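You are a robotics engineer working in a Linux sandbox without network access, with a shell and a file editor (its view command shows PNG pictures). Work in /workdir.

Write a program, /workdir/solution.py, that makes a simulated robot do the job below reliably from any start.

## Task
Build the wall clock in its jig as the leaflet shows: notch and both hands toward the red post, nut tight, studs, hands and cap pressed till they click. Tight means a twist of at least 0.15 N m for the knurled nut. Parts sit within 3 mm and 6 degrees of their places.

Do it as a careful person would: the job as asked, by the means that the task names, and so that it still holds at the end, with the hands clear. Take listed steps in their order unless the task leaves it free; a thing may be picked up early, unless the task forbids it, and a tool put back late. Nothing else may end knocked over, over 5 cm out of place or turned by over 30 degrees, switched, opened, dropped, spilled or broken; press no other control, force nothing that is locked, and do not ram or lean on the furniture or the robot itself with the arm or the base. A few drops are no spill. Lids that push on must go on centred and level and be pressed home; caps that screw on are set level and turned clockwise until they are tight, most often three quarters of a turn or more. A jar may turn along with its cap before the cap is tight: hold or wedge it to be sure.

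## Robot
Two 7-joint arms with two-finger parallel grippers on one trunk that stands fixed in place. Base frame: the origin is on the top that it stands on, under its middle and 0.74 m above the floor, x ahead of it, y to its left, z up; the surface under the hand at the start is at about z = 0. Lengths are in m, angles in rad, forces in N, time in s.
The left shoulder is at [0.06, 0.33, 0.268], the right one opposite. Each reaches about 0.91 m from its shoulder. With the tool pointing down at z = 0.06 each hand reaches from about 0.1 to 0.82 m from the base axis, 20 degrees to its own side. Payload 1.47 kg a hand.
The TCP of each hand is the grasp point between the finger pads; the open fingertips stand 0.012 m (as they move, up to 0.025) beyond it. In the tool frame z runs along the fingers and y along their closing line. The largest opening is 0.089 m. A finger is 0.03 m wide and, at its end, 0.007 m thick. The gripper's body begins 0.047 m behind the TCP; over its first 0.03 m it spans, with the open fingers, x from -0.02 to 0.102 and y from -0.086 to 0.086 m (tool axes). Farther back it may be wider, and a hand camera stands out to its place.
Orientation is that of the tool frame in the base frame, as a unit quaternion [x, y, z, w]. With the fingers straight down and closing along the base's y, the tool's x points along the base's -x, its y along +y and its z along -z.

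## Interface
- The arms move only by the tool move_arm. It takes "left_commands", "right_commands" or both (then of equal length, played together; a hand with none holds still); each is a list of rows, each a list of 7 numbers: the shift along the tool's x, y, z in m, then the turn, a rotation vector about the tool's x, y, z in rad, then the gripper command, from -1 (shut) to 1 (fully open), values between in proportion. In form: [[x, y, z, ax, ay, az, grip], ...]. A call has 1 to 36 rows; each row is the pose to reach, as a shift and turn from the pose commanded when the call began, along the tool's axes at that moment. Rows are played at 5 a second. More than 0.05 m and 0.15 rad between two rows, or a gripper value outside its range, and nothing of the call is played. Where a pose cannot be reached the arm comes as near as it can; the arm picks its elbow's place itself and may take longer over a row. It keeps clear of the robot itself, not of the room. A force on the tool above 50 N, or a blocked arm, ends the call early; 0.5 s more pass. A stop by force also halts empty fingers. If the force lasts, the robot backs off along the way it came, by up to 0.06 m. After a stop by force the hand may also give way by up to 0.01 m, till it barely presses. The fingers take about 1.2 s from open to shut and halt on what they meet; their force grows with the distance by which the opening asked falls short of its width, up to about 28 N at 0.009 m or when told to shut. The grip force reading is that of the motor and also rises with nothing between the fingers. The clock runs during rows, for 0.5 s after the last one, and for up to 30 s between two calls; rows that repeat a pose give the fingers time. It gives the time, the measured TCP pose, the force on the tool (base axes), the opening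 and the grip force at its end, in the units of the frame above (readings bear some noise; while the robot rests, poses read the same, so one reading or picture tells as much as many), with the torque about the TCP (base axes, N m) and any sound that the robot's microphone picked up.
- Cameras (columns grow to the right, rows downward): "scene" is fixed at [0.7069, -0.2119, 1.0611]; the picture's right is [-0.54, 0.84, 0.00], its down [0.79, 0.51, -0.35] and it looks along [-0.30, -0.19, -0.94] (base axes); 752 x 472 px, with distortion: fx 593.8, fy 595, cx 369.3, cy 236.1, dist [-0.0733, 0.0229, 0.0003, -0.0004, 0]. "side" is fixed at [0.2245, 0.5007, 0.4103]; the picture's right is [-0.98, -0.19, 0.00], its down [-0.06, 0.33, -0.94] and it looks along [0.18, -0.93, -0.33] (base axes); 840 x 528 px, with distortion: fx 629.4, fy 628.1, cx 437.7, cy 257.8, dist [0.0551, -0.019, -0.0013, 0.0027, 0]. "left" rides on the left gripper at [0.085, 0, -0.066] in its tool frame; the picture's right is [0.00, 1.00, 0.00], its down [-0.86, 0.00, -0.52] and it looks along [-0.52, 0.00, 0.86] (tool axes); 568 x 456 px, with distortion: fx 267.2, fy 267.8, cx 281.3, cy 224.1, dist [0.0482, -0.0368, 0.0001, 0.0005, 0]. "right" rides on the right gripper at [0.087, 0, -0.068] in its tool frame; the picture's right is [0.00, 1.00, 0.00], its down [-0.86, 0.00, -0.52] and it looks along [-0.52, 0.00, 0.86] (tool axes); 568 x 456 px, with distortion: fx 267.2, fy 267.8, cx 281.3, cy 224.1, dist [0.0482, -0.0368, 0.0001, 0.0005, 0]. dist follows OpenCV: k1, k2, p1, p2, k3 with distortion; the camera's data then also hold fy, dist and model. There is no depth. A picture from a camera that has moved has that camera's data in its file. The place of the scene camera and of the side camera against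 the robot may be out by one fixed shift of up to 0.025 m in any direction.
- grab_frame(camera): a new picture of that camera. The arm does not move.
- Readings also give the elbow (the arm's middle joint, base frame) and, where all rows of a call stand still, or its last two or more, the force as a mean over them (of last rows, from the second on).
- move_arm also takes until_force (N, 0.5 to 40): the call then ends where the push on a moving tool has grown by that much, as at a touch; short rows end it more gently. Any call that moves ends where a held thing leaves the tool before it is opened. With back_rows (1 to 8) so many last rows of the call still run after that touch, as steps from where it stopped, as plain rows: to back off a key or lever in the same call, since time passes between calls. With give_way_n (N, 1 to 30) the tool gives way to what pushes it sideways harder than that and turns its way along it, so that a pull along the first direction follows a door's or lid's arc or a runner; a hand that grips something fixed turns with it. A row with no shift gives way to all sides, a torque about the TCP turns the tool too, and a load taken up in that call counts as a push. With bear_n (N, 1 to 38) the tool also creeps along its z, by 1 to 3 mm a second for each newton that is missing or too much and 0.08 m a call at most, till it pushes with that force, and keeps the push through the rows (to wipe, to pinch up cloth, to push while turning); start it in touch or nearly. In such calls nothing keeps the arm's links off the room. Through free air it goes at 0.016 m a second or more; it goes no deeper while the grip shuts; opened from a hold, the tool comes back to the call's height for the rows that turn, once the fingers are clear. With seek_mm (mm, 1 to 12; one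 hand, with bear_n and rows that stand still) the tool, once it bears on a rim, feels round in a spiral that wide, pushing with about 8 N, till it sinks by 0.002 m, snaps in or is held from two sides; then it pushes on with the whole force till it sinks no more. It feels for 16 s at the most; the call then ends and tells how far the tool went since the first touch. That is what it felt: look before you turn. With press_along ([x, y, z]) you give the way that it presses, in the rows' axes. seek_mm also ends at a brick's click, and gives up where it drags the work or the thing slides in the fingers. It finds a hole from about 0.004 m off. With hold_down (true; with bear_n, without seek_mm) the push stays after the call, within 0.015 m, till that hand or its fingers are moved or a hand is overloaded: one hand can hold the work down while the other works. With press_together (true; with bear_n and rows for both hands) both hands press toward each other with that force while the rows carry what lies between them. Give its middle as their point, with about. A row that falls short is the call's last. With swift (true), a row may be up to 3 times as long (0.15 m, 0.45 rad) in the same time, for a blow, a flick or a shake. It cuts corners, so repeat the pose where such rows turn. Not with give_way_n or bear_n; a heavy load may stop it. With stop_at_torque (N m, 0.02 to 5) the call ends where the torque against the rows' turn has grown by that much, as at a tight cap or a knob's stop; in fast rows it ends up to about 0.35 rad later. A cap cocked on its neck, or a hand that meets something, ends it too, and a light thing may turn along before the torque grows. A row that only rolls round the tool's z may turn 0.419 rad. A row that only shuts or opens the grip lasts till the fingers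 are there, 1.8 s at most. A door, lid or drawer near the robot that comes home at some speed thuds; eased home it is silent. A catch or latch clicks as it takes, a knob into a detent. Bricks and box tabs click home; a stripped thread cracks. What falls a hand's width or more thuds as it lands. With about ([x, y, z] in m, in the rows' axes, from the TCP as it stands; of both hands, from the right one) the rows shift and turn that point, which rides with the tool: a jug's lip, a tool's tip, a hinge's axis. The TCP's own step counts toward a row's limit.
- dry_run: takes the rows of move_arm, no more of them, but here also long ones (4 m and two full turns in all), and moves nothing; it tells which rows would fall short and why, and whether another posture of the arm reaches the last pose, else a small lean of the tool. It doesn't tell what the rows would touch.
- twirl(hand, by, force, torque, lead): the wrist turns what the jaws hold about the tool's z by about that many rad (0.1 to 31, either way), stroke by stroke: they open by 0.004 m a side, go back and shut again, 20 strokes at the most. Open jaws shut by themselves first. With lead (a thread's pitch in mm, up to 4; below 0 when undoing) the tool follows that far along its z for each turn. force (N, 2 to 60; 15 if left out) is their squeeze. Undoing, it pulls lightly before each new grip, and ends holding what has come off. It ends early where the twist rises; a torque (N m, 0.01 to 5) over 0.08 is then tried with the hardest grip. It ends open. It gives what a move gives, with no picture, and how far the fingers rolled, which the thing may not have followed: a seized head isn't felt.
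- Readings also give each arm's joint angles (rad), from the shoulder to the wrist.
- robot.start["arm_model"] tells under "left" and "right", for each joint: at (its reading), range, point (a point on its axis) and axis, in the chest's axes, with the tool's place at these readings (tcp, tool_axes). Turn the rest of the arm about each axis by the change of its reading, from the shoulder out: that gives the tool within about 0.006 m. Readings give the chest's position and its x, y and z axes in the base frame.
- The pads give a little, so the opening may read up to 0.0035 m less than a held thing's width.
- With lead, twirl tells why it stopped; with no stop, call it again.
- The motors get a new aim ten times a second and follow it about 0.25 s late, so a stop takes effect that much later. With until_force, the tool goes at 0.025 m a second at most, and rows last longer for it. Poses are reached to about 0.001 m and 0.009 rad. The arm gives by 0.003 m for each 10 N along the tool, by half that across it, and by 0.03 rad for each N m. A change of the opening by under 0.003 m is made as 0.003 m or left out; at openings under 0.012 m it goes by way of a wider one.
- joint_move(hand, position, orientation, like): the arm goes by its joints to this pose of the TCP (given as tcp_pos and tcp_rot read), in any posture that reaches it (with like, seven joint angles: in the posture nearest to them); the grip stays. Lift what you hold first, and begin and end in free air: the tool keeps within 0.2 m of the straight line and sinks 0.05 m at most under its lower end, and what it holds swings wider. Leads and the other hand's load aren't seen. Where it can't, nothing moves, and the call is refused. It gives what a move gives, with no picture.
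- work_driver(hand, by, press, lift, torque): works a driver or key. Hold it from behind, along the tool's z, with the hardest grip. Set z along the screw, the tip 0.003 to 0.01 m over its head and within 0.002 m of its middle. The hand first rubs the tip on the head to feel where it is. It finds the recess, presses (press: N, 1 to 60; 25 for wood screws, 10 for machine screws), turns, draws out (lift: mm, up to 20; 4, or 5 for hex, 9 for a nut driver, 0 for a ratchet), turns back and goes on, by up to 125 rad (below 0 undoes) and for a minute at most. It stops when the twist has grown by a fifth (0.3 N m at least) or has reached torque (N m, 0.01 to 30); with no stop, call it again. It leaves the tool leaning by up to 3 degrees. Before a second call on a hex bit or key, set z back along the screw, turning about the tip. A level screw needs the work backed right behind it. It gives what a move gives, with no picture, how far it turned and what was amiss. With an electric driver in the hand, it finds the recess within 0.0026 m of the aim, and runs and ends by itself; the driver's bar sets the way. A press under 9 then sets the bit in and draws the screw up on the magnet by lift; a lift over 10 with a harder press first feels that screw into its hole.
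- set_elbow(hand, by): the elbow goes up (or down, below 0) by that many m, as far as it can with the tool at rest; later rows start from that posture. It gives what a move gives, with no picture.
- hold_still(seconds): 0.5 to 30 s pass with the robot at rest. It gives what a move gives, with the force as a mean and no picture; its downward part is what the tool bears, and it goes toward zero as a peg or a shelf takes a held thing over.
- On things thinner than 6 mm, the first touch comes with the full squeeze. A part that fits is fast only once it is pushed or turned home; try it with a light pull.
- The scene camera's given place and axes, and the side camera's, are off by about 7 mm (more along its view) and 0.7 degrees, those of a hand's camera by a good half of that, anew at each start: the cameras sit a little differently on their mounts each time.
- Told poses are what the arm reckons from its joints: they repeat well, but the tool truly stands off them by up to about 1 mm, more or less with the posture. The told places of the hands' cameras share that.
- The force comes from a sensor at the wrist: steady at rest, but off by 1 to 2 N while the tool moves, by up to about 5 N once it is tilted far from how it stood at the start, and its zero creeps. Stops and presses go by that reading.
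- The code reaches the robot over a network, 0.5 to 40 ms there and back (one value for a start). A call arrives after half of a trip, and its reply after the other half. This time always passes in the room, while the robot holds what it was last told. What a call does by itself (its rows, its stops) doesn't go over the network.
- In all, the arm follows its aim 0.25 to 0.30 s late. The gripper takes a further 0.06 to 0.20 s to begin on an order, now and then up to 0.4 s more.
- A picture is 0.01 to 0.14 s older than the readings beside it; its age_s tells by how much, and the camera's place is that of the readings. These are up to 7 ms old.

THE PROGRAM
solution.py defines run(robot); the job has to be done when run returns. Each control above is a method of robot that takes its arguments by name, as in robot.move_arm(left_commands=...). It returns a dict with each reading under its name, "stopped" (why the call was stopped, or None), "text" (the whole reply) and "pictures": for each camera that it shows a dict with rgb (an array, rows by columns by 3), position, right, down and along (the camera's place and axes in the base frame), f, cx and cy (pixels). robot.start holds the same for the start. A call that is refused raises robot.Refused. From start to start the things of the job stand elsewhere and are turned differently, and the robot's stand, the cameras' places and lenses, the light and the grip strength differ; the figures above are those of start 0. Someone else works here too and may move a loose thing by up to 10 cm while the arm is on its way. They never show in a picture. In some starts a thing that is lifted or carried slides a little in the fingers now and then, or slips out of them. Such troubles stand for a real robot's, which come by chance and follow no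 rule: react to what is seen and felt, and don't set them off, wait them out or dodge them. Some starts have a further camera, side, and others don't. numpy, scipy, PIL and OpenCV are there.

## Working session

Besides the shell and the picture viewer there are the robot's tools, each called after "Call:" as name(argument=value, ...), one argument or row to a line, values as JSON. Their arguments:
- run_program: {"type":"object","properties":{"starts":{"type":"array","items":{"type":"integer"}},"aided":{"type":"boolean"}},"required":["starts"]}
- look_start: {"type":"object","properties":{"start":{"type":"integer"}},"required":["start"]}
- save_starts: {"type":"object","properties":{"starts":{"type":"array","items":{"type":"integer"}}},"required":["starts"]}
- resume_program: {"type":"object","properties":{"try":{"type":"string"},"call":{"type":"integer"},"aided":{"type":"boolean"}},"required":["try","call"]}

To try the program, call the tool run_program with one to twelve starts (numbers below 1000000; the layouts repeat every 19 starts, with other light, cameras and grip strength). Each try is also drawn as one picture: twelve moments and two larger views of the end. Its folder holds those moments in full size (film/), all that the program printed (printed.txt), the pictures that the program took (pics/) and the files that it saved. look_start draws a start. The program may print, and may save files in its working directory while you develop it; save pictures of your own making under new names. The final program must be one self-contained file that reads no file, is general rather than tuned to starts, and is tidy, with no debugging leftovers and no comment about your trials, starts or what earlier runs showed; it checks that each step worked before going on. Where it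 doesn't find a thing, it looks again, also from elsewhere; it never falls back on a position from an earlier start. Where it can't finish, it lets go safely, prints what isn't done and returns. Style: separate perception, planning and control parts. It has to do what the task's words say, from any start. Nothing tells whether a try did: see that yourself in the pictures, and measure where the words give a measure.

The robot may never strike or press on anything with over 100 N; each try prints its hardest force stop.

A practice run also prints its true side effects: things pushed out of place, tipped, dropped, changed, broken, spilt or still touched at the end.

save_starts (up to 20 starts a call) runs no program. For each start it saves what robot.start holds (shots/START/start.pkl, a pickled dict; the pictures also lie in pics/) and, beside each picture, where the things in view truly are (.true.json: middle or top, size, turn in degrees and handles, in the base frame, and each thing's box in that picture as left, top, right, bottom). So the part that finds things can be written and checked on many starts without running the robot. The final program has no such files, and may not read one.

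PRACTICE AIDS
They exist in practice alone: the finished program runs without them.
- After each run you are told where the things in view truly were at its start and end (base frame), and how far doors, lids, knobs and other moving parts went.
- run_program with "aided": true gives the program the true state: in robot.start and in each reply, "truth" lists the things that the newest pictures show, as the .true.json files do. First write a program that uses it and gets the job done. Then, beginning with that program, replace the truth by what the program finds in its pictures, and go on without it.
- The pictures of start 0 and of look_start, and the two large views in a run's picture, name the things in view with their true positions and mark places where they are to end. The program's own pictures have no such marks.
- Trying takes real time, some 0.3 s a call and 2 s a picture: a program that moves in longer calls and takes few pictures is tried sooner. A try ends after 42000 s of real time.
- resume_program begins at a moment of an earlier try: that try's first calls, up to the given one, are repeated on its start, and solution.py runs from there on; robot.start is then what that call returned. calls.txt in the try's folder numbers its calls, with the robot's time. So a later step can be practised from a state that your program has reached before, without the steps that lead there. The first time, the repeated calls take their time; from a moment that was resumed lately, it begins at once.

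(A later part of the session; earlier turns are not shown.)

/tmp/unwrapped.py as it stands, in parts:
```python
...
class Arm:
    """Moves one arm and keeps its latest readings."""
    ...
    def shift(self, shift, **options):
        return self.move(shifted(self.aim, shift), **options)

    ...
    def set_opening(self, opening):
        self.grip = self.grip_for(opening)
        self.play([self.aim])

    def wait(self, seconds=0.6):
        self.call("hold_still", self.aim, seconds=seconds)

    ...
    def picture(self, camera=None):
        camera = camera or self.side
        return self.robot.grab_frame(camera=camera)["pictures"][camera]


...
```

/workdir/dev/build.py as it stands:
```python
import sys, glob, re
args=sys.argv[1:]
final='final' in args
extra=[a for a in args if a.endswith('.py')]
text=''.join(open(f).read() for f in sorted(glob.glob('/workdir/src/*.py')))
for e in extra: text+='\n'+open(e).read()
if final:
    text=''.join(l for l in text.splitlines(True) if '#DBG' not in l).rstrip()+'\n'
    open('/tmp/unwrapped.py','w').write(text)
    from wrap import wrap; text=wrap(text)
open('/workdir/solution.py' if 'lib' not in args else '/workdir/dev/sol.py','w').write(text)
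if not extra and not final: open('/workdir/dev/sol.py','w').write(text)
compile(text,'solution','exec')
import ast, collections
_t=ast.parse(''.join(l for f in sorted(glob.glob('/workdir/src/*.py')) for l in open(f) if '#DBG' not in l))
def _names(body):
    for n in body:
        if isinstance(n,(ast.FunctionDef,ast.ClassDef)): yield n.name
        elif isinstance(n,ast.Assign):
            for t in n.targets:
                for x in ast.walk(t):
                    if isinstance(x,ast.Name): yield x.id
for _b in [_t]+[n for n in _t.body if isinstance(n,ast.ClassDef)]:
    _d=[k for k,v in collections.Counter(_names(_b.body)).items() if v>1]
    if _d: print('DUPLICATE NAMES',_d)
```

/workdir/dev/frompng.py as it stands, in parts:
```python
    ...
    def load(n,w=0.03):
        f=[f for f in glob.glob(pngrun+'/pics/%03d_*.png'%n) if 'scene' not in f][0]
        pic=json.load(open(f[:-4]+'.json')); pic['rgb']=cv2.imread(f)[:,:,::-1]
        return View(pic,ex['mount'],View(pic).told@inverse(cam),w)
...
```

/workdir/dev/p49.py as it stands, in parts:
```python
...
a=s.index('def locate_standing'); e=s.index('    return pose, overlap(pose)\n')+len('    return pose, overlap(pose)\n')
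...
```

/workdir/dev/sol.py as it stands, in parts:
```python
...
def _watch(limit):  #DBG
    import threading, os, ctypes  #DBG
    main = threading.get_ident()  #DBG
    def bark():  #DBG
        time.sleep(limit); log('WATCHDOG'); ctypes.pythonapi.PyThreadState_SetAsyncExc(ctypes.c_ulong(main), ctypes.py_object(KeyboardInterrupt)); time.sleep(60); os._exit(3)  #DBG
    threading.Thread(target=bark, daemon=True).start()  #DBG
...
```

Call:
run_program(
  starts=[299,300,301,302,303,304,305,306,307,308,309,310],
)

```text
start 299: the program ran to its end; ended at 1370 s after 867 calls; force stops 0; side effects: none; picture: runs/077_start299/film.png
truly, at the start (base frame, m): steel hanger middle [0.252, 0.154, 0.023], turned 135.0 degrees; rubber washer middle [0.382, 0.283, 0.024], turned -135.0 degrees; poured clock face middle [0.7, 0.596, 0.043], turned -137.0 degrees; brass washer middle [0.345, 0.246, 0.023], turned -135.0 degrees; knurled nut middle [0.458, 0.003, 0.005], turned 177.0 degrees; hour stud middle [0.188, 0.319, 0.006], turned -94.0 degrees; hour stud middle [0.199, 0.276, 0.006], turned -21.0 degrees; hour stud middle [0.465, 0.358, 0.016], turned 161.0 degrees; hour stud middle [0.502, 0.166, 0.006], turned 156.0 degrees; short hour hand middle [0.403, 0.224, 0.026], turned 135.0 degrees; long minute hand middle [0.318, 0.139, 0.026], turned 135.0 degrees; white cap middle [0.53, 0.236, 0.006], turned 6.0 degrees; clock movement middle [0.498, 0.393, 0.075], turned -135.0 degrees; leaflet middle [0.708, 0.133, 0.133], turned -135.0 degrees; parts board middle [0.315, 0.209, 0.011], turned -135.0 degrees
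truly, at the end (base frame, m): steel hanger middle [0.513, 0.378, 0.062], turned -135.0 degrees; rubber washer middle [0.498, 0.393, 0.064], turned -134.0 degrees; poured clock face middle [0.499, 0.393, 0.068], turned -135.0 degrees; brass washer middle [0.498, 0.393, 0.072], turned -108.0 degrees; knurled nut middle [0.498, 0.393, 0.078], turned -158.0 degrees; hour stud middle [0.442, 0.449, 0.074], turned -161.0 degrees; hour stud middle [0.555, 0.45, 0.074], turned -110.0 degrees; hour stud middle [0.466, 0.361, 0.016], turned 76.0 degrees; hour stud middle [0.556, 0.336, 0.074], turned -94.0 degrees; short hour hand middle [0.403, 0.224, 0.026], turned 135.0 degrees; long minute hand middle [0.318, 0.139, 0.026], turned 135.0 degrees; white cap middle [0.53, 0.236, 0.006], turned 6.0 degrees; clock movement middle [0.498, 0.393, 0.075], turned -134.0 degrees; parts board middle [0.315, 0.209, 0.011], turned -135.0 degrees; leaflet middle [0.708, 0.133, 0.133], turned -135.0 degrees; drying stand middle [0.7, 0.595, 0.02], turned -137.0 degrees
Not done: hour stud 4: the arm found no way to the stud
Not done: the hour hand
Not done: the minute hand
Not done: the cap

start 300: the program ran to its end; ended at 1421 s after 898 calls; force stops 0; side effects: none; picture: runs/077_start300/film.png
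truly, at the start (base frame, m): steel hanger middle [0.237, -0.195, 0.023], turned 38.0 degrees; rubber washer middle [0.349, -0.339, 0.024], turned 128.0 degrees; poured clock face middle [0.673, -0.604, 0.043], turned 100.0 degrees; brass washer middle [0.317, -0.298, 0.023], turned 128.0 degrees; knurled nut middle [0.182, -0.339, 0.005], turned -138.0 degrees; hour stud middle [0.432, -0.343, 0.006], turned 112.0 degrees; hour stud middle [0.473, -0.53, 0.006], turned -35.0 degrees; hour stud middle [0.466, -0.08, 0.006], turned 55.0 degrees; hour stud middle [0.527, -0.224, 0.006], turned -79.0 degrees; short hour hand middle [0.288, -0.354, 0.026], turned 38.0 degrees; long minute hand middle [0.214, -0.259, 0.026], turned 38.0 degrees; white cap middle [0.289, -0.276, 0.02], turned 179.0 degrees; clock movement middle [0.463, -0.428, 0.075], turned 135.0 degrees; leaflet middle [0.374, -0.705, 0.133], turned 128.0 degrees; parts board middle [0.284, -0.264, 0.011], turned 128.0 degrees
truly, at the end (base frame, m): steel hanger middle [0.447, -0.443, 0.062], turned 135.0 degrees; rubber washer middle [0.463, -0.427, 0.064], turned 137.0 degrees; poured clock face middle [0.463, -0.427, 0.068], turned 135.0 degrees; brass washer middle [0.463, -0.428, 0.072], turned 104.0 degrees; knurled nut middle [0.463, -0.428, 0.078], turned -144.0 degrees; hour stud middle [0.52, -0.371, 0.074], turned 92.0 degrees; hour stud middle [0.52, -0.484, 0.074], turned 140.0 degrees; hour stud middle [0.407, -0.484, 0.074], turned 74.0 degrees; hour stud middle [0.406, -0.371, 0.074], turned 90.0 degrees; short hour hand middle [0.451, -0.439, 0.089], turned 135.0 degrees; long minute hand middle [0.444, -0.446, 0.096], turned 135.0 degrees; white cap middle [0.463, -0.428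, 0.106], turned 180.0 degrees; clock movement middle [0.463, -0.428, 0.075], turned 135.0 degrees; parts board middle [0.284, -0.264, 0.011], turned 128.0 degrees; leaflet middle [0.374, -0.705, 0.133], turned 128.0 degrees; drying stand middle [0.673, -0.604, 0.02], turned 100.0 degrees

start 301: the program ran to its end; ended at 1466 s after 940 calls; force stops 0; side effects: none; picture: runs/077_start301/film.png
truly, at the start (base frame, m): steel hanger middle [0.228, 0.187, 0.023], turned 139.0 degrees; rubber washer middle [0.348, 0.325, 0.024], turned -131.0 degrees; poured clock face middle [0.593, 0.708, 0.043], turned -114.0 degrees; brass washer middle [0.314, 0.286, 0.023], turned -131.0 degrees; knurled nut middle [0.384, 0.518, 0.005], turned -153.0 degrees; hour stud middle [0.395, 0.363, 0.006], turned 67.0 degrees; hour stud middle [0.405, 0.436, 0.006], turned 112.0 degrees; hour stud middle [0.237, 0.432, 0.006], turned -22.0 degrees; hour stud middle [0.429, 0.135, 0.006], turned 62.0 degrees; short hour hand middle [0.373, 0.268, 0.026], turned 139.0 degrees; long minute hand middle [0.295, 0.177, 0.026], turned 139.0 degrees; white cap middle [0.17, 0.365, 0.006], turned -127.0 degrees; clock movement middle [0.498, 0.463, 0.075], turned -135.0 degrees; parts board middle [0.286, 0.246, 0.011], turned -131.0 degrees
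truly, at the end (base frame, m): steel hanger middle [0.513, 0.449, 0.062], turned -136.0 degrees; rubber washer middle [0.499, 0.464, 0.064], turned -105.0 degrees; poured clock face middle [0.499, 0.464, 0.069], turned -135.0 degrees; brass washer middle [0.498, 0.463, 0.072], turned -104.0 degrees; knurled nut middle [0.498, 0.464, 0.078], turned 178.0 degrees; hour stud middle [0.442, 0.408, 0.074], turned 121.0 degrees; hour stud middle [0.555, 0.407, 0.074], turned -131.0 degrees; hour stud middle [0.443, 0.521, 0.074], turned -91.0 degrees; hour stud middle [0.556, 0.52, 0.074], turned -86.0 degrees; short hour hand middle [0.51, 0.452, 0.089], turned -135.0 degrees; long minute hand middle [0.517, 0.445, 0.096], turned -135.0 degrees; white cap middle [0.498, 0.464, 0.106], turned -158.0 degrees; clock movement middle [0.498, 0.464, 0.075], turned -135.0 degrees; drying stand middle [0.593, 0.708, 0.02], turned -114.0 degrees; parts board middle [0.286, 0.246, 0.011], turned -131.0 degrees; leaflet middle [0.759, 0.27, 0.133], turned -143.0 degrees

start 302: the program ran to its end; ended at 1351 s after 858 calls; force stops 0; side effects: none; picture: runs/077_start302/film.png
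truly, at the start (base frame, m): steel hanger middle [0.189, -0.146, 0.023], turned 45.0 degrees; rubber washer middle [0.318, -0.276, 0.024], turned 135.0 degrees; poured clock face middle [0.645, -0.452, 0.043], turned 171.0 degrees; brass washer middle [0.281, -0.239, 0.023], turned 135.0 degrees; knurled nut middle [0.218, -0.308, 0.012], turned -19.0 degrees; hour stud middle [0.524, -0.327, 0.006], turned -161.0 degrees; hour stud middle [0.382, -0.458, 0.016], turned 86.0 degrees; hour stud middle [0.113, -0.25, 0.006], turned 24.0 degrees; hour stud middle [0.472, -0.128, 0.006], turned 107.0 degrees; short hour hand middle [0.259, -0.297, 0.026], turned 45.0 degrees; long minute hand middle [0.174, -0.212, 0.026], turned 45.0 degrees; white cap middle [0.364, -0.029, 0.006], turned 36.0 degrees; clock movement middle [0.428, -0.392, 0.075], turned 135.0 degrees; leaflet middle [0.22, -0.601, 0.133], turned 133.0 degrees; parts board middle [0.244, -0.209, 0.011], turned 135.0 degrees
truly, at the end (base frame, m): steel hanger middle [0.412, -0.408, 0.062], turned 134.0 degrees; rubber washer middle [0.428, -0.393, 0.064], turned 135.0 degrees; poured clock face middle [0.428, -0.392, 0.068], turned 135.0 degrees; brass washer middle [0.428, -0.393, 0.072], turned -16.0 degrees; knurled nut middle [0.428, -0.393, 0.078], turned 11.0 degrees; hour stud middle [0.484, -0.449, 0.074], turned 49.0 degrees; hour stud middle [0.372, -0.336, 0.074], turned 91.0 degrees; hour stud middle [0.485, -0.336, 0.074], turned 72.0 degrees; hour stud middle [0.371, -0.449, 0.074], turned 81.0 degrees; short hour hand middle [0.416, -0.404, 0.089], turned 135.0 degrees; long minute hand middle [0.409, -0.411, 0.096], turned 135.0 degrees; white cap middle [0.428, -0.393,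 0.106], turned -9.0 degrees; clock movement middle [0.428, -0.393, 0.075], turned 135.0 degrees; leaflet middle [0.22, -0.601, 0.133], turned 133.0 degrees; drying stand middle [0.645, -0.452, 0.02], turned 171.0 degrees; parts board middle [0.244, -0.209, 0.011], turned 135.0 degrees

start 303: the program ran to its end; ended at 1229 s after 737 calls; force stops 0; side effects: none; picture: runs/077_start303/film.png
truly, at the start (base frame, m): steel hanger middle [0.278, -0.175, 0.023], turned 47.0 degrees; rubber washer middle [0.412, -0.299, 0.024], turned 137.0 degrees; poured clock face middle [0.678, -0.588, 0.043], turned 140.0 degrees; brass washer middle [0.374, -0.263, 0.023], turned 137.0 degrees; knurled nut middle [0.387, -0.377, 0.012], turned 145.0 degrees; hour stud middle [0.248, -0.074, 0.006], turned 101.0 degrees; hour stud middle [0.653, -0.196, 0.006], turned 4.0 degrees; hour stud middle [0.517, -0.097, 0.006], turned -98.0 degrees; hour stud middle [0.297, -0.349, 0.006], turned 119.0 degrees; short hour hand middle [0.354, -0.323, 0.026], turned 47.0 degrees; long minute hand middle [0.266, -0.241, 0.026], turned 47.0 degrees; white cap middle [0.65, -0.394, 0.006], turned 76.0 degrees; leaflet middle [0.267, -0.604, 0.133], turned 121.0 degrees; clock movement middle [0.534, -0.428, 0.075], turned 135.0 degrees; parts board middle [0.335, -0.235, 0.011], turned 137.0 degrees; drying stand middle [0.678, -0.588, 0.02], turned 140.0 degrees
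truly, at the end (base frame, m): steel hanger middle [0.518, -0.443, 0.062], turned 134.0 degrees; rubber washer middle [0.534, -0.428, 0.064], turned 130.0 degrees; poured clock face middle [0.534, -0.428, 0.068], turned 135.0 degrees; brass washer middle [0.533, -0.428, 0.072], turned 104.0 degrees; knurled nut middle [0.533, -0.428, 0.078], turned 105.0 degrees; hour stud middle [0.477, -0.372, 0.074], turned 92.0 degrees; hour stud middle [0.59, -0.485, 0.074], turned 102.0 degrees; hour stud middle [0.477, -0.485, 0.074], turned 95.0 degrees; hour stud middle [0.59, -0.372, 0.074], turned 88.0 degrees; short hour hand middle [0.522, -0.44, 0.089], turned 135.0 degrees; long minute hand middle [0.515, -0.447, 0.096], turned 135.0 degrees; white cap middle [0.533, -0.428, 0.106], turned 99.0 degrees; clock movement middle [0.533, -0.428, 0.075], turned 135.0 degrees; drying stand middle [0.678, -0.588, 0.02], turned 140.0 degrees; leaflet middle [0.267, -0.604, 0.133], turned 121.0 degrees; parts board middle [0.336, -0.234, 0.011], turned 137.0 degrees

start 304: the program ran to its end; ended at 1239 s after 793 calls; force stops 0; side effects: none; picture: runs/077_start304/film.png
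truly, at the start (base frame, m): steel hanger middle [0.224, -0.14, 0.023], turned 45.0 degrees; rubber washer middle [0.354, -0.269, 0.024], turned 135.0 degrees; poured clock face middle [0.636, -0.592, 0.043], turned 104.0 degrees; brass washer middle [0.317, -0.233, 0.023], turned 135.0 degrees; knurled nut middle [0.146, -0.051, 0.005], turned 89.0 degrees; hour stud middle [0.417, -0.111, 0.006], turned -117.0 degrees; hour stud middle [0.334, -0.421, 0.006], turned 151.0 degrees; hour stud middle [0.52, -0.253, 0.006], turned 13.0 degrees; hour stud middle [0.257, -0.405, 0.006], turned -51.0 degrees; short hour hand middle [0.295, -0.291, 0.026], turned 45.0 degrees; long minute hand middle [0.21, -0.207, 0.026], turned 45.0 degrees; white cap middle [0.196, -0.318, 0.006], turned 131.0 degrees; clock movement middle [0.463, -0.428, 0.075], turned 135.0 degrees; leaflet middle [0.268, -0.664, 0.133], turned 144.0 degrees; parts board middle [0.28, -0.202, 0.011], turned 135.0 degrees; drying stand middle [0.636, -0.592, 0.02], turned 104.0 degrees
truly, at the end (base frame, m): steel hanger middle [0.448, -0.442, 0.062], turned 134.0 degrees; rubber washer middle [0.463, -0.428, 0.064], turned 103.0 degrees; poured clock face middle [0.463, -0.427, 0.068], turned 136.0 degrees; brass washer middle [0.463, -0.428, 0.072], turned 105.0 degrees; knurled nut middle [0.463, -0.428, 0.078], turned -3.0 degrees; hour stud middle [0.406, -0.371, 0.074], turned 87.0 degrees; hour stud middle [0.519, -0.37, 0.074], turned 93.0 degrees; hour stud middle [0.407, -0.484, 0.074], turned 79.0 degrees; hour stud middle [0.52, -0.483, 0.074], turned 84.0 degrees; short hour hand middle [0.451, -0.439, 0.089], turned 135.0 degrees; long minute hand middle [0.444, -0.446, 0.096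], turned 134.0 degrees; white cap middle [0.463, -0.428, 0.106], turned 123.0 degrees; clock movement middle [0.463, -0.428, 0.075], turned 135.0 degrees; leaflet middle [0.268, -0.664, 0.133], turned 144.0 degrees; drying stand middle [0.636, -0.592, 0.02], turned 104.0 degrees; parts board middle [0.28, -0.202, 0.011], turned 135.0 degrees

start 305: the program ran to its end; ended at 1421 s after 887 calls; force stops 0; side effects: none; picture: runs/077_start305/film.png
truly, at the start (base frame, m): steel hanger middle [0.229, -0.164, 0.023], turned 42.0 degrees; rubber washer middle [0.352, -0.3, 0.024], turned 132.0 degrees; poured clock face middle [0.731, -0.55, 0.043], turned 132.0 degrees; brass washer middle [0.317, -0.261, 0.023], turned 132.0 degrees; knurled nut middle [0.403, -0.488, 0.005], turned -80.0 degrees; hour stud middle [0.566, -0.3, 0.006], turned -127.0 degrees; hour stud middle [0.283, -0.004, 0.006], turned 178.0 degrees; hour stud middle [0.381, -0.38, 0.006], turned 47.0 degrees; hour stud middle [0.291, -0.107, 0.008], turned 39.0 degrees; short hour hand middle [0.292, -0.318, 0.026], turned 42.0 degrees; long minute hand middle [0.211, -0.229, 0.026], turned 42.0 degrees; white cap middle [0.56, -0.501, 0.006], turned -92.0 degrees; clock movement middle [0.499, -0.392, 0.075], turned 135.0 degrees; leaflet middle [0.332, -0.659, 0.133], turned 137.0 degrees; parts board middle [0.281, -0.229, 0.011], turned 132.0 degrees
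truly, at the end (base frame, m): steel hanger middle [0.484, -0.407, 0.062], turned 134.0 degrees; rubber washer middle [0.498, -0.391, 0.064], turned 103.0 degrees; poured clock face middle [0.499, -0.392, 0.069], turned 135.0 degrees; brass washer middle [0.498, -0.392, 0.072], turned 105.0 degrees; knurled nut middle [0.498, -0.392, 0.078], turned -60.0 degrees; hour stud middle [0.442, -0.448, 0.074], turned 123.0 degrees; hour stud middle [0.556, -0.449, 0.074], turned 89.0 degrees; hour stud middle [0.443, -0.335, 0.074], turned 90.0 degrees; hour stud middle [0.556, -0.336, 0.074], turned 103.0 degrees; short hour hand middle [0.487, -0.403, 0.089], turned 135.0 degrees; long minute hand middle [0.48, -0.41, 0.096], turned 135.0 degrees; white cap middle [0.498, -0.392, 0.106], turned -62.0 degrees; clock movement middle [0.498, -0.392, 0.075], turned 135.0 degrees; leaflet middle [0.332, -0.659, 0.133], turned 137.0 degrees; parts board middle [0.281, -0.229, 0.011], turned 132.0 degrees; drying stand middle [0.731, -0.55, 0.02], turned 132.0 degrees

start 306: the program ran to its end; ended at 1503 s after 945 calls; force stops 0; side effects: none; picture: runs/077_start306/film.png
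truly, at the start (base frame, m): steel hanger middle [0.134, 0.032, 0.023], turned 132.0 degrees; rubber washer middle [0.269, 0.155, 0.024], turned -138.0 degrees; poured clock face middle [0.401, 0.435, 0.043], turned -130.0 degrees; brass washer middle [0.231, 0.12, 0.023], turned -138.0 degrees; knurled nut middle [0.258, 0.331, 0.005], turned -144.0 degrees; hour stud middle [0.424, 0.337, 0.006], turned 133.0 degrees; hour stud middle [0.366, 0.06, 0.006], turned 159.0 degrees; hour stud middle [0.184, -0.103, 0.006], turned 81.0 degrees; hour stud middle [0.177, 0.287, 0.006], turned 67.0 degrees; short hour hand middle [0.288, 0.096, 0.026], turned 132.0 degrees; long minute hand middle [0.199, 0.015, 0.026], turned 132.0 degrees; white cap middle [0.458, 0.296, 0.006], turned 39.0 degrees; leaflet middle [0.567, 0.049, 0.133], turned -136.0 degrees; drying stand middle [0.401, 0.435, 0.02], turned -130.0 degrees; clock movement middle [0.357, 0.251, 0.075], turned -135.0 degrees; parts board middle [0.199, 0.084, 0.011], turned -138.0 degrees
truly, at the end (base frame, m): steel hanger middle [0.371, 0.236, 0.062], turned -136.0 degrees; rubber washer middle [0.357, 0.251, 0.064], turned -129.0 degrees; poured clock face middle [0.356, 0.252, 0.068], turned -135.0 degrees; brass washer middle [0.357, 0.252, 0.072], turned -106.0 degrees; knurled nut middle [0.356, 0.251, 0.078], turned -140.0 degrees; hour stud middle [0.3, 0.195, 0.074], turned 12.0 degrees; hour stud middle [0.413, 0.195, 0.074], turned 60.0 degrees; hour stud middle [0.413, 0.308, 0.074], turned -99.0 degrees; hour stud middle [0.3, 0.308, 0.074], turned -83.0 degrees; short hour hand middle [0.368, 0.239, 0.089], turned -136.0 degrees; long minute hand middle [0.375, 0.232, 0.096], turned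 -135.0 degrees; white cap middle [0.356, 0.251, 0.106], turned 39.0 degrees; clock movement middle [0.356, 0.251, 0.075], turned -135.0 degrees; drying stand middle [0.401, 0.435, 0.02], turned -130.0 degrees; parts board middle [0.199, 0.084, 0.011], turned -138.0 degrees; leaflet middle [0.567, 0.049, 0.133], turned -136.0 degrees

start 307: the program ran to its end; ended at 1327 s after 843 calls; force stops 0; side effects: none; picture: runs/077_start307/film.png
truly, at the start (base frame, m): steel hanger middle [0.217, 0.189, 0.023], turned 135.0 degrees; rubber washer middle [0.346, 0.318, 0.024], turned -135.0 degrees; poured clock face middle [0.686, 0.567, 0.043], turned -132.0 degrees; brass washer middle [0.31, 0.281, 0.023], turned -135.0 degrees; knurled nut middle [0.377, 0.058, 0.005], turned -84.0 degrees; hour stud middle [0.351, 0.483, 0.006], turned 160.0 degrees; hour stud middle [0.294, 0.098, 0.006], turned 28.0 degrees; hour stud middle [0.163, 0.356, 0.006], turned -148.0 degrees; hour stud middle [0.34, 0.421, 0.006], turned -33.0 degrees; short hour hand middle [0.368, 0.259, 0.026], turned 135.0 degrees; long minute hand middle [0.283, 0.174, 0.026], turned 135.0 degrees; white cap middle [0.437, 0.221, 0.006], turned 162.0 degrees; clock movement middle [0.463, 0.428, 0.075], turned -135.0 degrees; parts board middle [0.279, 0.244, 0.011], turned -135.0 degrees; leaflet middle [0.674, 0.19, 0.133], turned -145.0 degrees
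truly, at the end (base frame, m): steel hanger middle [0.478, 0.413, 0.062], turned -135.0 degrees; poured clock face middle [0.462, 0.427, 0.068], turned -134.0 degrees; knurled nut middle [0.462, 0.428, 0.078], turned -55.0 degrees; hour stud middle [0.406, 0.37, 0.074], turned -67.0 degrees; hour stud middle [0.518, 0.484, 0.074], turned 109.0 degrees; hour stud middle [0.519, 0.371, 0.074], turned 76.0 degrees; hour stud middle [0.405, 0.483, 0.074], turned 131.0 degrees; short hour hand middle [0.474, 0.416, 0.089], turned -135.0 degrees; long minute hand middle [0.481, 0.409, 0.096], turned -135.0 degrees; white cap middle [0.462, 0.428, 0.106], turned 174.0 degrees; clock movement middle [0.462, 0.428, 0.075], turned -135.0 degrees; parts board middle [0.279, 0.244, 0.011], turned -135.0 degrees; drying stand middle [0.686, 0.567, 0.02], turned -132.0 degrees; leaflet middle [0.674, 0.19, 0.133], turned -145.0 degrees

start 308: the program ran to its end; ended at 1084 s after 667 calls; force stops 36, the hardest at 80 N; side effects: none; picture: runs/077_start308/film.png
truly, at the start (base frame, m): steel hanger middle [0.252, 0.154, 0.023], turned 135.0 degrees; rubber washer middle [0.382, 0.283, 0.024], turned -135.0 degrees; poured clock face middle [0.603, 0.543, 0.043], turned -120.0 degrees; brass washer middle [0.345, 0.246, 0.023], turned -135.0 degrees; knurled nut middle [0.569, 0.292, 0.011], turned 152.0 degrees; hour stud middle [0.209, 0.096, 0.006], turned 74.0 degrees; hour stud middle [0.56, 0.366, 0.016], turned -178.0 degrees; hour stud middle [0.075, 0.138, 0.006], turned -109.0 degrees; hour stud middle [0.203, 0.412, 0.006], turned -74.0 degrees; short hour hand middle [0.403, 0.224, 0.026], turned 135.0 degrees; long minute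 hand middle [0.318, 0.139, 0.026], turned 135.0 degrees; white cap middle [0.47, 0.197, 0.006], turned -157.0 degrees; parts board middle [0.315, 0.209, 0.011], turned -135.0 degrees; clock movement middle [0.498, 0.393, 0.075], turned -135.0 degrees; leaflet middle [0.694, 0.184, 0.133], turned -146.0 degrees
truly, at the end (base frame, m): steel hanger middle [0.513, 0.378, 0.062], turned -135.0 degrees; rubber washer middle [0.498, 0.392, 0.064], turned -106.0 degrees; poured clock face middle [0.498, 0.392, 0.068], turned -135.0 degrees; brass washer middle [0.498, 0.392, 0.072], turned 164.0 degrees; knurled nut middle [0.498, 0.392, 0.078], turned -111.0 degrees; hour stud middle [0.209, 0.096, 0.006], turned 74.0 degrees; hour stud middle [0.075, 0.138, 0.006], turned -109.0 degrees; hour stud middle [0.554, 0.449, 0.075], turned 115.0 degrees; short hour hand middle [0.403, 0.224, 0.026], turned 135.0 degrees; long minute hand middle [0.318, 0.139, 0.026], turned 135.0 degrees; white cap middle [0.47, 0.197, 0.006], turned -157.0 degrees; clock movement middle [0.498, 0.392, 0.075], turned -135.0 degrees; drying stand middle [0.603, 0.543, 0.02], turned -120.0 degrees; leaflet middle [0.694, 0.184, 0.133], turned -146.0 degrees; white tip cap middle [0.806, 0.731, 0.025], turned -135.0 degrees; navy tip cap middle [0.853, 0.717, 0.025], turned -135.0 degrees
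Not done: hour stud 1: the arm found no way to a stud in the face
Not done: hour stud 2
Not done: hour stud 3
Not done: hour stud 4
Not done: the hour hand
Not done: the minute hand
Not done: the cap

start 309: the program ran to its end; ended at 1224 s after 772 calls; force stops 0; side effects: none; picture: runs/077_start309/film.png
truly, at the start (base frame, m): steel hanger middle [0.338, -0.178, 0.023], turned 42.0 degrees; rubber washer middle [0.461, -0.314, 0.024], turned 132.0 degrees; poured clock face middle [0.716, -0.539, 0.043], turned 171.0 degrees; brass washer middle [0.426, -0.275, 0.023], turned 132.0 degrees; knurled nut middle [0.589, -0.248, 0.005], turned 95.0 degrees; hour stud middle [0.581, -0.336, 0.006], turned 40.0 degrees; hour stud middle [0.423, -0.032, 0.006], turned -125.0 degrees; hour stud middle [0.292, -0.32, 0.006], turned 85.0 degrees; hour stud middle [0.216, -0.295, 0.006], turned 170.0 degrees; short hour hand middle [0.401, -0.333, 0.026], turned 42.0 degrees; long minute hand middle [0.32, -0.243, 0.026], turned 42.0 degrees; white cap middle [0.323, -0.446, 0.006], turned 115.0 degrees; clock movement middle [0.534, -0.428, 0.075], turned 135.0 degrees; leaflet middle [0.258, -0.564, 0.133], turned 135.0 degrees; parts board middle [0.39, -0.243, 0.011], turned 132.0 degrees; drying stand middle [0.716, -0.539, 0.02], turned 171.0 degrees
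truly, at the end (base frame, m): steel hanger middle [0.518, -0.443, 0.062], turned 136.0 degrees; rubber washer middle [0.533, -0.428, 0.064], turned 104.0 degrees; poured clock face middle [0.533, -0.428, 0.068], turned 135.0 degrees; brass washer middle [0.533, -0.428, 0.072], turned 104.0 degrees; knurled nut middle [0.533, -0.428, 0.078], turned 64.0 degrees; hour stud middle [0.477, -0.484, 0.074], turned 45.0 degrees; hour stud middle [0.59, -0.484, 0.074], turned 110.0 degrees; hour stud middle [0.589, -0.371, 0.074], turned 96.0 degrees; hour stud middle [0.476, -0.371, 0.074], turned 87.0 degrees; short hour hand middle [0.522, -0.439, 0.089], turned 135.0 degrees; long minute hand middle [0.515, -0.446, 0.096], turned 135.0 degrees; white cap middle [0.533, -0.428, 0.106], turned 129.0 degrees; clock movement middle [0.533, -0.428, 0.075], turned 135.0 degrees; parts board middle [0.39, -0.243, 0.011], turned 132.0 degrees; leaflet middle [0.258, -0.564, 0.133], turned 135.0 degrees; drying stand middle [0.716, -0.539, 0.02], turned 171.0 degrees

start 310: the program ran to its end; ended at 1255 s after 780 calls; force stops 0; side effects: none; picture: runs/077_start310/film.png
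truly, at the start (base frame, m): steel hanger middle [0.263, 0.256, 0.023], turned 135.0 degrees; rubber washer middle [0.392, 0.386, 0.024], turned -135.0 degrees; poured clock face middle [0.692, 0.645, 0.043], turned -164.0 degrees; brass washer middle [0.355, 0.349, 0.023], turned -135.0 degrees; knurled nut middle [0.38, 0.611, 0.005], turned -144.0 degrees; hour stud middle [0.5, 0.283, 0.006], turned 110.0 degrees; hour stud middle [0.156, 0.504, 0.006], turned 134.0 degrees; hour stud middle [0.24, 0.451, 0.006], turned -35.0 degrees; hour stud middle [0.352, 0.043, 0.006], turned 66.0 degrees; short hour hand middle [0.414, 0.327, 0.026], turned 135.0 degrees; long minute hand middle [0.33, 0.242, 0.026], turned 135.0 degrees; white cap middle [0.173, 0.462, 0.006], turned 51.0 degrees; parts board middle [0.325, 0.311, 0.011], turned -135.0 degrees
truly, at the end (base frame, m): steel hanger middle [0.514, 0.448, 0.062], turned -136.0 degrees; rubber washer middle [0.499, 0.463, 0.064], turned -141.0 degrees; poured clock face middle [0.498, 0.464, 0.068], turned -135.0 degrees; brass washer middle [0.499, 0.464, 0.072], turned -135.0 degrees; knurled nut middle [0.499, 0.463, 0.078], turned -168.0 degrees; hour stud middle [0.442, 0.521, 0.074], turned -89.0 degrees; hour stud middle [0.442, 0.408, 0.074], turned -83.0 degrees; hour stud middle [0.555, 0.52, 0.074], turned 123.0 degrees; hour stud middle [0.555, 0.407, 0.074], turned -88.0 degrees; short hour hand middle [0.51, 0.452, 0.089], turned -135.0 degrees; long minute hand middle [0.517, 0.444, 0.096], turned -135.0 degrees; white cap middle [0.499, 0.463, 0.106], turned 13.0 degrees; clock movement middle [0.499, 0.463, 0.075], turned -135.0 degrees; parts board middle [0.325, 0.311, 0.011],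 turned -135.0 degrees; drying stand middle [0.692, 0.645, 0.02], turned -164.0 degrees; leaflet middle [0.728, 0.239, 0.133], turned -131.0 degrees
```

```bash
cd /workdir; ls runs/077_start308 | head; ls runs/077_start308/pics | wc -l; grep -n -i "force\b.*stop\|stopped" runs/077_start308/calls.txt | grep -v touch | head -50 | cut -c1-260; sed -n 1,3p runs/077_start308/calls.txt | cut -c1-400
```

```text
calls.txt
film
film.png
pics
printed.txt
solution.py
260
1 3.0 s joint_move
2 5.2 s joint_move
3 6.6 s joint_move
```

View /workdir/runs/077_start308/film.png

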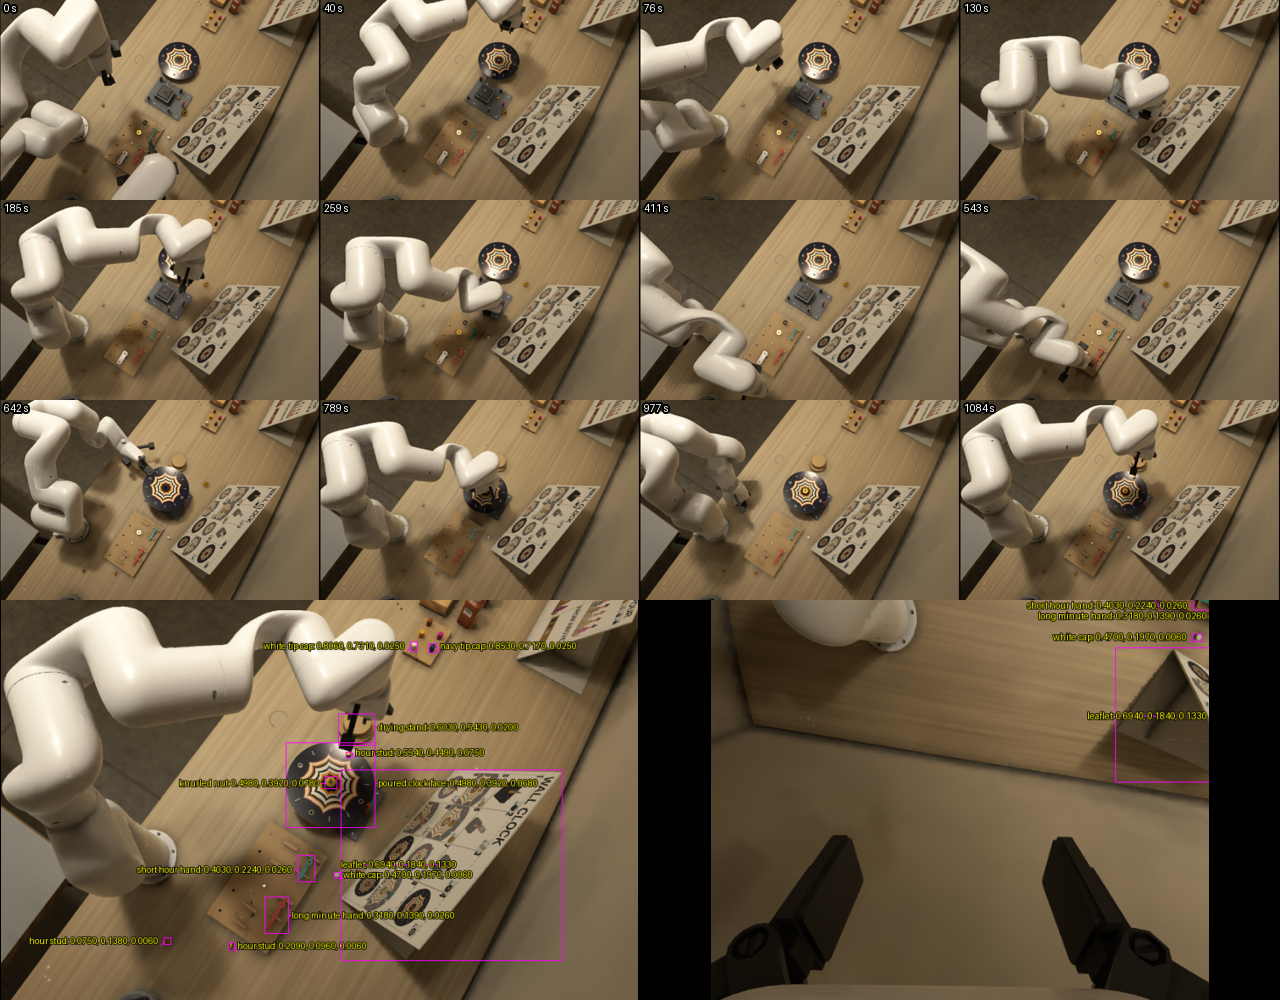

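```bash
cd /workdir && tail -90 runs/077_start308/calls.txt | cut -c1-120 | paste - - - | cut -c1-200; ls runs/077_start308/pics | tail -40 | grep png | tr '\n' ' '; ls runs/077_start308/film
```

```text
578 997.0 s grab_frame	579 998.9 s joint_move	580 999.9 s hold_still
581 999.9 s grab_frame	582 1002.4 s move_arm	583 1004.2 s joint_move
584 1004.2 s dry_run	585 1005.2 s hold_still	586 1005.2 s grab_frame
587 1008.1 s move_arm	588 1009.1 s hold_still	589 1009.2 s grab_frame
590 1010.4 s move_arm	591 1013.0 s move_arm	592 1013.8 s move_arm
593 1015.2 s move_arm	594 1016.2 s hold_still	595 1017.4 s move_arm
596 1018.3 s move_arm	597 1021.7 s joint_move	598 1023.5 s joint_move
599 1023.5 s dry_run	600 1024.5 s hold_still	601 1024.5 s grab_frame
602 1025.5 s move_arm	603 1026.7 s move_arm	604 1029.2 s move_arm
605 1034.8 s move_arm	606 1036.0 s move_arm	607 1036.8 s move_arm
608 1038.0 s joint_move	609 1039.3 s joint_move	610 1040.5 s joint_move
611 1041.8 s joint_move	612 1043.0 s joint_move	613 1044.0 s hold_still
614 1044.0 s grab_frame	615 1045.0 s move_arm	616 1045.9 s move_arm
617 1046.9 s joint_move	618 1047.9 s hold_still	619 1047.9 s grab_frame
620 1048.7 s move_arm	621 1049.6 s move_arm	622 1050.6 s joint_move
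623 1051.6 s hold_still	624 1051.6 s grab_frame	625 1052.4 s move_arm
626 1053.3 s move_arm	627 1054.2 s joint_move	628 1055.3 s hold_still
629 1055.3 s grab_frame	630 1056.1 s move_arm	631 1057.0 s move_arm
632 1058.0 s joint_move	633 1059.0 s hold_still	634 1059.0 s grab_frame
635 1059.8 s move_arm	636 1060.7 s move_arm	637 1061.7 s joint_move
638 1062.7 s hold_still	639 1062.7 s grab_frame	640 1063.5 s move_arm
641 1064.4 s move_arm	642 1065.4 s joint_move	643 1066.4 s hold_still
644 1066.4 s grab_frame	645 1067.2 s move_arm	646 1068.1 s move_arm
647 1069.0 s joint_move	648 1070.1 s hold_still	649 1070.1 s grab_frame
650 1070.9 s move_arm	651 1071.8 s move_arm	652 1072.8 s joint_move
653 1073.8 s hold_still	654 1073.8 s grab_frame	655 1074.6 s move_arm
656 1075.5 s move_arm	657 1076.5 s joint_move	658 1077.5 s hold_still
659 1077.5 s grab_frame	660 1078.3 s move_arm	661 1079.2 s move_arm
662 1080.1 s joint_move	663 1081.2 s hold_still	664 1081.2 s grab_frame
665 1082.0 s move_arm	666 1082.9 s move_arm	667 1084.3 s move_arm
596_left.png 601_left.png 606_left.png 609_left.png 629_left.png 632_left.png 637_left.png 640_left.png 652_left.png 666_left.png 671_left.png 676_left.png 681_left.png 686_left.png 691_left.png 696_left.png 701_left.png 706_left.png 711_left.png 716_left.png 00_0s.png
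01_40s.png
02_76s.png
03_130s.png
04_185s.png
05_259s.png
06_411s.png
07_543s.png
08_642s.png
09_789s.png
10_977s.png
11_1084s.png
```

```bash
cd /workdir && cat runs/077_start308/pics/666_left.json | head -c 700; echo; python3 - <<'EOF'
import json,cv2,numpy as np
ims=[]
for n in (652,666,671,676):
    j=json.load(open(f'runs/077_start308/pics/{n}_left.json')); print(n,j['position'],j['along'],j['right'])
    ims.append(cv2.imread(f'runs/077_start308/pics/{n}_left.png'))
cv2.imwrite('view/a.png',np.vstack([np.hstack(ims[:2]),np.hstack(ims[2:])]))
EOF
cat src/40_control.py
```

```text
{"position": [0.5229, 0.3929, 0.2037], "right": [-0.8661, 0.4999, 0.0011], "down": [0.3887, 0.6722, 0.63], "along": [0.3143, 0.5461, -0.7766], "f": 267.2, "cx": 281.3, "cy": 224.1, "fy": 267.8, "dist": [0.0482, -0.0368, 0.0001, 0.0005, 0], "model": "radial", "age_s": 0.124}
652 [0.5241, 0.5663, 0.1946] [0.2257, -0.8424, -0.4892] [-0.9657, -0.2595, 0.0011]
666 [0.5229, 0.3929, 0.2037] [0.3143, 0.5461, -0.7766] [-0.8661, 0.4999, 0.0011]
671 [0.5233, 0.3932, 0.2034] [0.3142, 0.5461, -0.7767] [-0.8661, 0.4999, 0.0011]
676 [0.5234, 0.3933, 0.2034] [0.3142, 0.5461, -0.7767] [-0.8661, 0.4999, 0.0011]
# ======================================================================================================================
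# Control
# ======================================================================================================================

class Arm:
    """Moves one arm and keeps its latest readings."""

    HARDEST_PRESS = 45

    def __init__(self, robot, side):
        self.robot, self.side = robot, side
        self.reply = robot.start
        self.kinematics = Kinematics(robot.start, side)
        self.planner = Planner(self.kinematics)
        self.aim = self.pose
        self.grip = self.grip_for(self.opening)
        self.snaps = 0  # how many have been heard
        self.lost_load = False

    @property
    def pose(self):
        return make_pose(self.reading("tcp_pos"), Rotation.from_quat(self.reading("tcp_rot")).as_matrix())

    @property
    def posture(self):
        return self.reading("joint angles")

    @property
    def opening(self):
        return float(self.reading("gripper_width"))

    @property
    def asked_opening(self):
        return (self.grip + 1) / 2 * FULL_OPENING

    @property
    def wrench(self):
        return np.r_[self.reading("wrist_force"), self.reading("wrist_torque")]

    def reading(self, name):
        return np.array(self.reply[f"{self.side}_{name}"], float)

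    @staticmethod
    def grip_for(opening):
        return float(np.clip(2 * opening / FULL_OPENING - 1, -1, 1))

    def call(self, control, aim, **arguments):
        """Runs a control and keeps track of the commanded pose, from which the next rows count."""
        _LOG['calls'] += 1  #DBG
        self.reply = getattr(self.robot, control)(**arguments)
        _LOG['t'] = self.reply['t']  #DBG
        self.snaps += "snap" in str(self.reply.get("heard"))
        self.lost_load |= "left the tool" in str(self.reply["stopped"])
        miss = np.eye(4) if aim is None else inverse(aim) @ self.pose
        off_course = np.linalg.norm(miss[:3, 3]) > 0.0016 or np.linalg.norm(turn_of(miss)) > 0.02
        self.aim = self.pose if aim is None or off_course else aim
        log('   ', control, {k: v for k, v in arguments.items() if 'commands' not in k and k not in ('position', 'orientation', 'like', 'hand')} or '', 'p', mm(self.pose[:3, 3]), 'OFF %s %.3f' % (mm(miss[:3, 3]), np.linalg.norm(turn_of(miss))) if off_course else '', 'F', self.wrench[:3], 'w', mm(self.opening), ' | '.join(l for l in self.reply['text'].split('\n') if not l.startswith(('t:', 'left_', 'right_', 'chest')) and 'joints allow' not in l))  #DBG
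        if 'hook' in _LOG: _LOG['hook'](self)  #DBG
        return self.reply

    def rows(self, poses):
        steps = inverse(self.aim) @ np.array(poses)
        return {f"{self.side}_commands": [[*map(float, step[:3, 3]), *map(float, turn_of(step)), self.grip] for step in steps]}

    def play(self, poses, **options):
        """Passes the poses, one a row."""
        return self.call("move_arm", poses[-1], **self.rows(poses), **options)

    def can_pass(self, poses):
        """Whether the robot itself expects to get through these poses from where it stands."""
        _LOG['calls'] += 1  #DBG
        text = self.robot.dry_run(**self.rows(poses))["text"]
        if "would fall short" in text: log('DRY', text[text.find('would fall'):][:200])  #DBG
        return "would fall short" not in text

    def line(self, target, stride=0.03, swing=0.12, about=(0, 0, 0)):
        """Poses that lead from the commanded pose to the target while the tool's point `about` goes straight."""
        start, end = self.aim @ make_pose(about), target @ make_pose(about)
        step = inverse(start) @ end
        shift, turn = step[:3, 3], turn_of(step)
        count = int(np.ceil(max(np.linalg.norm(shift) / stride, np.linalg.norm(turn) / swing, 1)))
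        count = max(min(count, 34), int(np.linalg.norm(shift) / 0.04) + 1, int(np.linalg.norm(turn) / 0.13) + 1)
        return [start @ make_pose(shift * share, turn * share) @ make_pose(-np.array(about))
                for share in np.arange(1, count + 1) / count]

    def move(self, target, stride=0.03, swing=0.12, about=(0, 0, 0), rest=0, **options):
        """Goes straight to the target pose and tells whether it got there."""
        poses = self.line(target, stride, swing, about)
        reply = self.play(poses + poses[-1:] * rest, **options)
        return not reply["stopped"] and np.linalg.norm(self.pose[:3, 3] - target[:3, 3]) < 0.003

    def shift(self, shift, **options):
        return self.move(shifted(self.aim, shift), **options)

    def settle(self, target, away, tolerance=0.00025, about=(0, 0, 0)):
        """Comes up to the target from `away` again and again until the tool's point `about` lands squarely on it."""
        axis, wanted = unit(away), place(target, about)
        aim = target
        for attempt in range(8):
            self.play(self.line(shifted(aim, away)) + [aim, aim])
            miss = place(self.pose, about) - wanted
            across = miss - axis * (miss @ axis)
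            if np.linalg.norm(across) < tolerance * (1 + attempt / 6) or self.lost_load:
                break
            aim = shifted(aim, -across * (0.8 if np.linalg.norm(across) > 0.0006 else 0.35))

    def touch(self, shift, force=3.0, stride=0.001):
        """Feels along the shift and tells whether it met something."""
        target = shifted(self.aim, shift)
        start = self.aim
        touched = bool(self.play(self.line(target, stride), until_force=force)["stopped"])
        if touched:
            way = unit(shift)
            self.aim = shifted(start, way * ((self.pose[:3, 3] - start[:3, 3]) @ way))
        return touched

    def press(self, unloaded, depth, off_centre=0.0):
        """Bears down from a touch, step by step and without sideways load, until something snaps; then eases off.

        With `off_centre` the push is shared between the open fingers so that it acts that far along the tool's y."""
        start, snaps, load = self.aim, self.snaps, np.zeros(6)
        compliance = self.kinematics.compliance(self.posture)
        lever, hinge = start[:3, :3] @ (0, off_centre, fingertip(self.opening)), start[:3, 0]
        for _ in range(20):
            push = min(4.0, self.HARDEST_PRESS + 1 - load[2]) * Z - load[:3] * (0.7, 0.7, 0)
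            imbalance = (load[3:] - np.cross(lever, load[:3])) @ hinge if off_centre else 0.0
            give = compliance @ np.r_[push, np.cross(lever, push) - imbalance * hinge]
            aim = shifted(turned(self.aim, self.aim[:3, 3], -give[3:]), -give[:3])
            reply = self.play([aim] * 3)
            load = self.wrench - unloaded
            log('  press', load, mm(self.pose[:3, 3] - start[:3, 3]), self.snaps > snaps, 'at', mm((load[3:] - np.cross(lever, load[:3])) @ hinge / max(load[2], 1)), 'turn', np.degrees(turn_of(inverse(start) @ self.pose)).round(2))  #DBG
            if reply["stopped"]:
                break
            self.aim = aim
            if self.snaps > snaps or load[2] > self.HARDEST_PRESS or start[2, 3] - self.pose[2, 3] > depth:
                break
        self.move(start, stride=0.005, swing=0.01)

    def bearing_down(self, force):
        """The options of a move that keeps pushing straight down."""
        return {"bear_n": force, "press_along": [*map(float, -self.aim[2, :3])]}

    def seek(self):
        """Lets the tool feel round for a hole on whose rim its load stands."""
        self.play([self.aim] * 3, seek_mm=3, **self.bearing_down(5))
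        self.aim = self.pose

    def set_opening(self, opening):
        self.grip = self.grip_for(opening)
        self.play([self.aim])

    def wait(self, seconds=0.6):
        self.call("hold_still", self.aim, seconds=seconds)

    def follow(self, route, target):
        """Passes the postures of a route by joint moves and ends at the target pose; a refused leg is halved."""
        stops = []
        for first, last in zip(route, route[1:]):
            ends = self.kinematics.forward(np.linspace(first, last, 5))[:, :3, 3]
            length = np.linalg.norm(np.diff(ends, axis=0), axis=1).sum()
            sag = min(ends[0, 2], ends[-1, 2]) - ends[:, 2].min()
            count = int(max(length / 0.4, np.abs(last - first)[:6].max() / 1.3, min(sag / 0.02, 2))) + 1
            stops += list(np.linspace(first, last, count + 1)[1:])
        for _ in range(len(stops) + 30):
            pose = self.kinematics.forward(stops[0])[0] if len(stops) > 1 else target
            try:
                self.call("joint_move", pose, hand=self.side, position=[*map(float, pose[:3, 3])],
                          orientation=[*map(float, Rotation.from_matrix(pose[:3, :3]).as_quat())],
                          like=[*map(float, stops[0])])
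            except self.robot.Refused:
                log('refused', traceback.format_exc(0), self.posture, stops[0])  #DBG
                if np.abs(stops[0] - self.posture).max() < 0.15:
                    return False
                stops.insert(0, (stops[0] + self.posture) / 2)
                continue
            stray = np.abs(self.posture - stops.pop(0)).max()
            if stray > 0.25: log('POSTURE differs', stray, self.posture)  #DBG
            if self.reply["stopped"] or (stops and stray > 0.6):
                return False
            if not stops:
                return True
        return False

    def picture(self, camera=None):
        camera = camera or self.side
        _LOG['calls'] += 1  #DBG
        self.grabbed = self.robot.grab_frame(camera=camera)  #DBG
        return self.grabbed["pictures"][camera]  #DBG
        return self.robot.grab_frame(camera=camera)["pictures"][camera]
```

View /workdir/view/a.png

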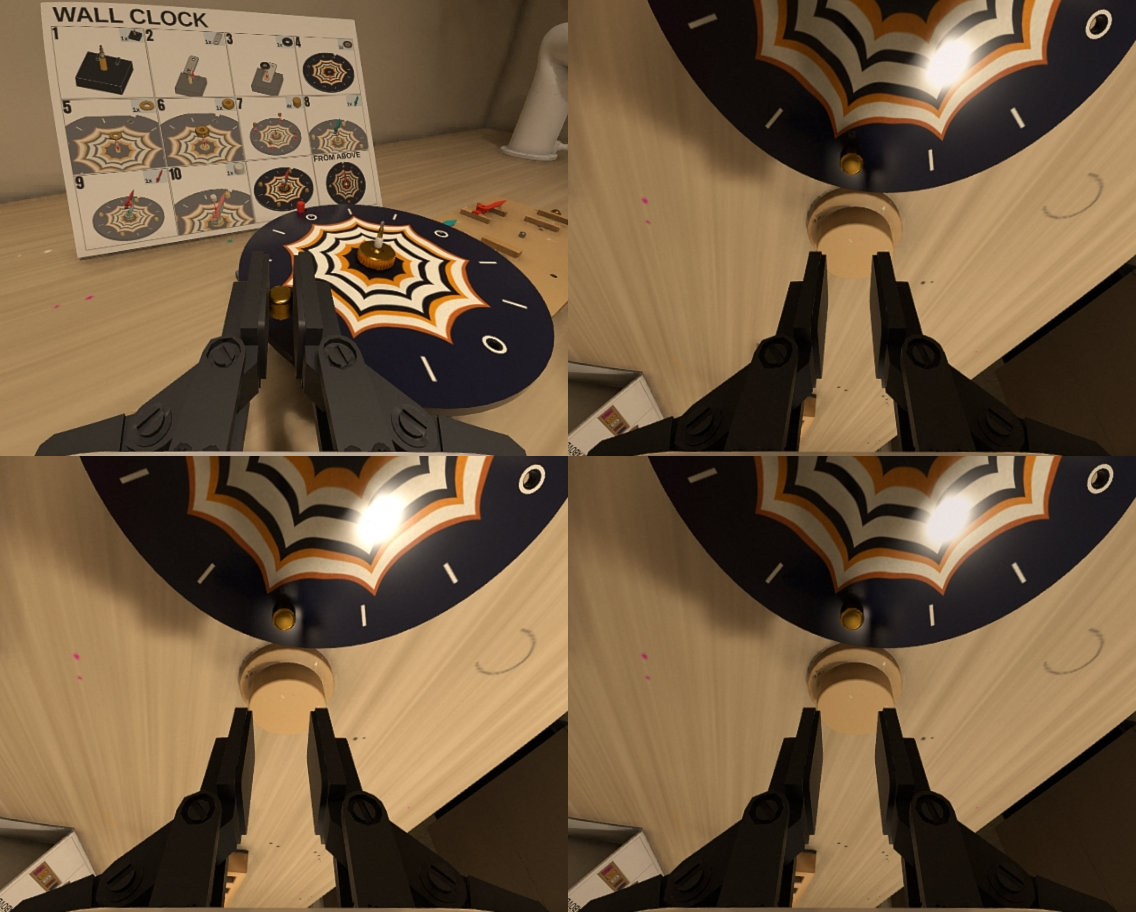

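```bash
cd /workdir && cat > dev/e43.py <<'EOF'
def run(robot):
    _watch(600)
    print(robot.start['text'])
    arm=Arm(robot,'left')
    arm.wait(.5); print(arm.reply['text'])
    arm.set_opening(.024); print(arm.reply['text'])
    arm.shift(.02*Z); print(arm.reply['text'])
    for c in ('scene','side'):
        try: arm.picture(c)
        except Exception as e: print(e)
EOF
python3 dev/build.py dev/e43.py
```

```text
(no output)
```

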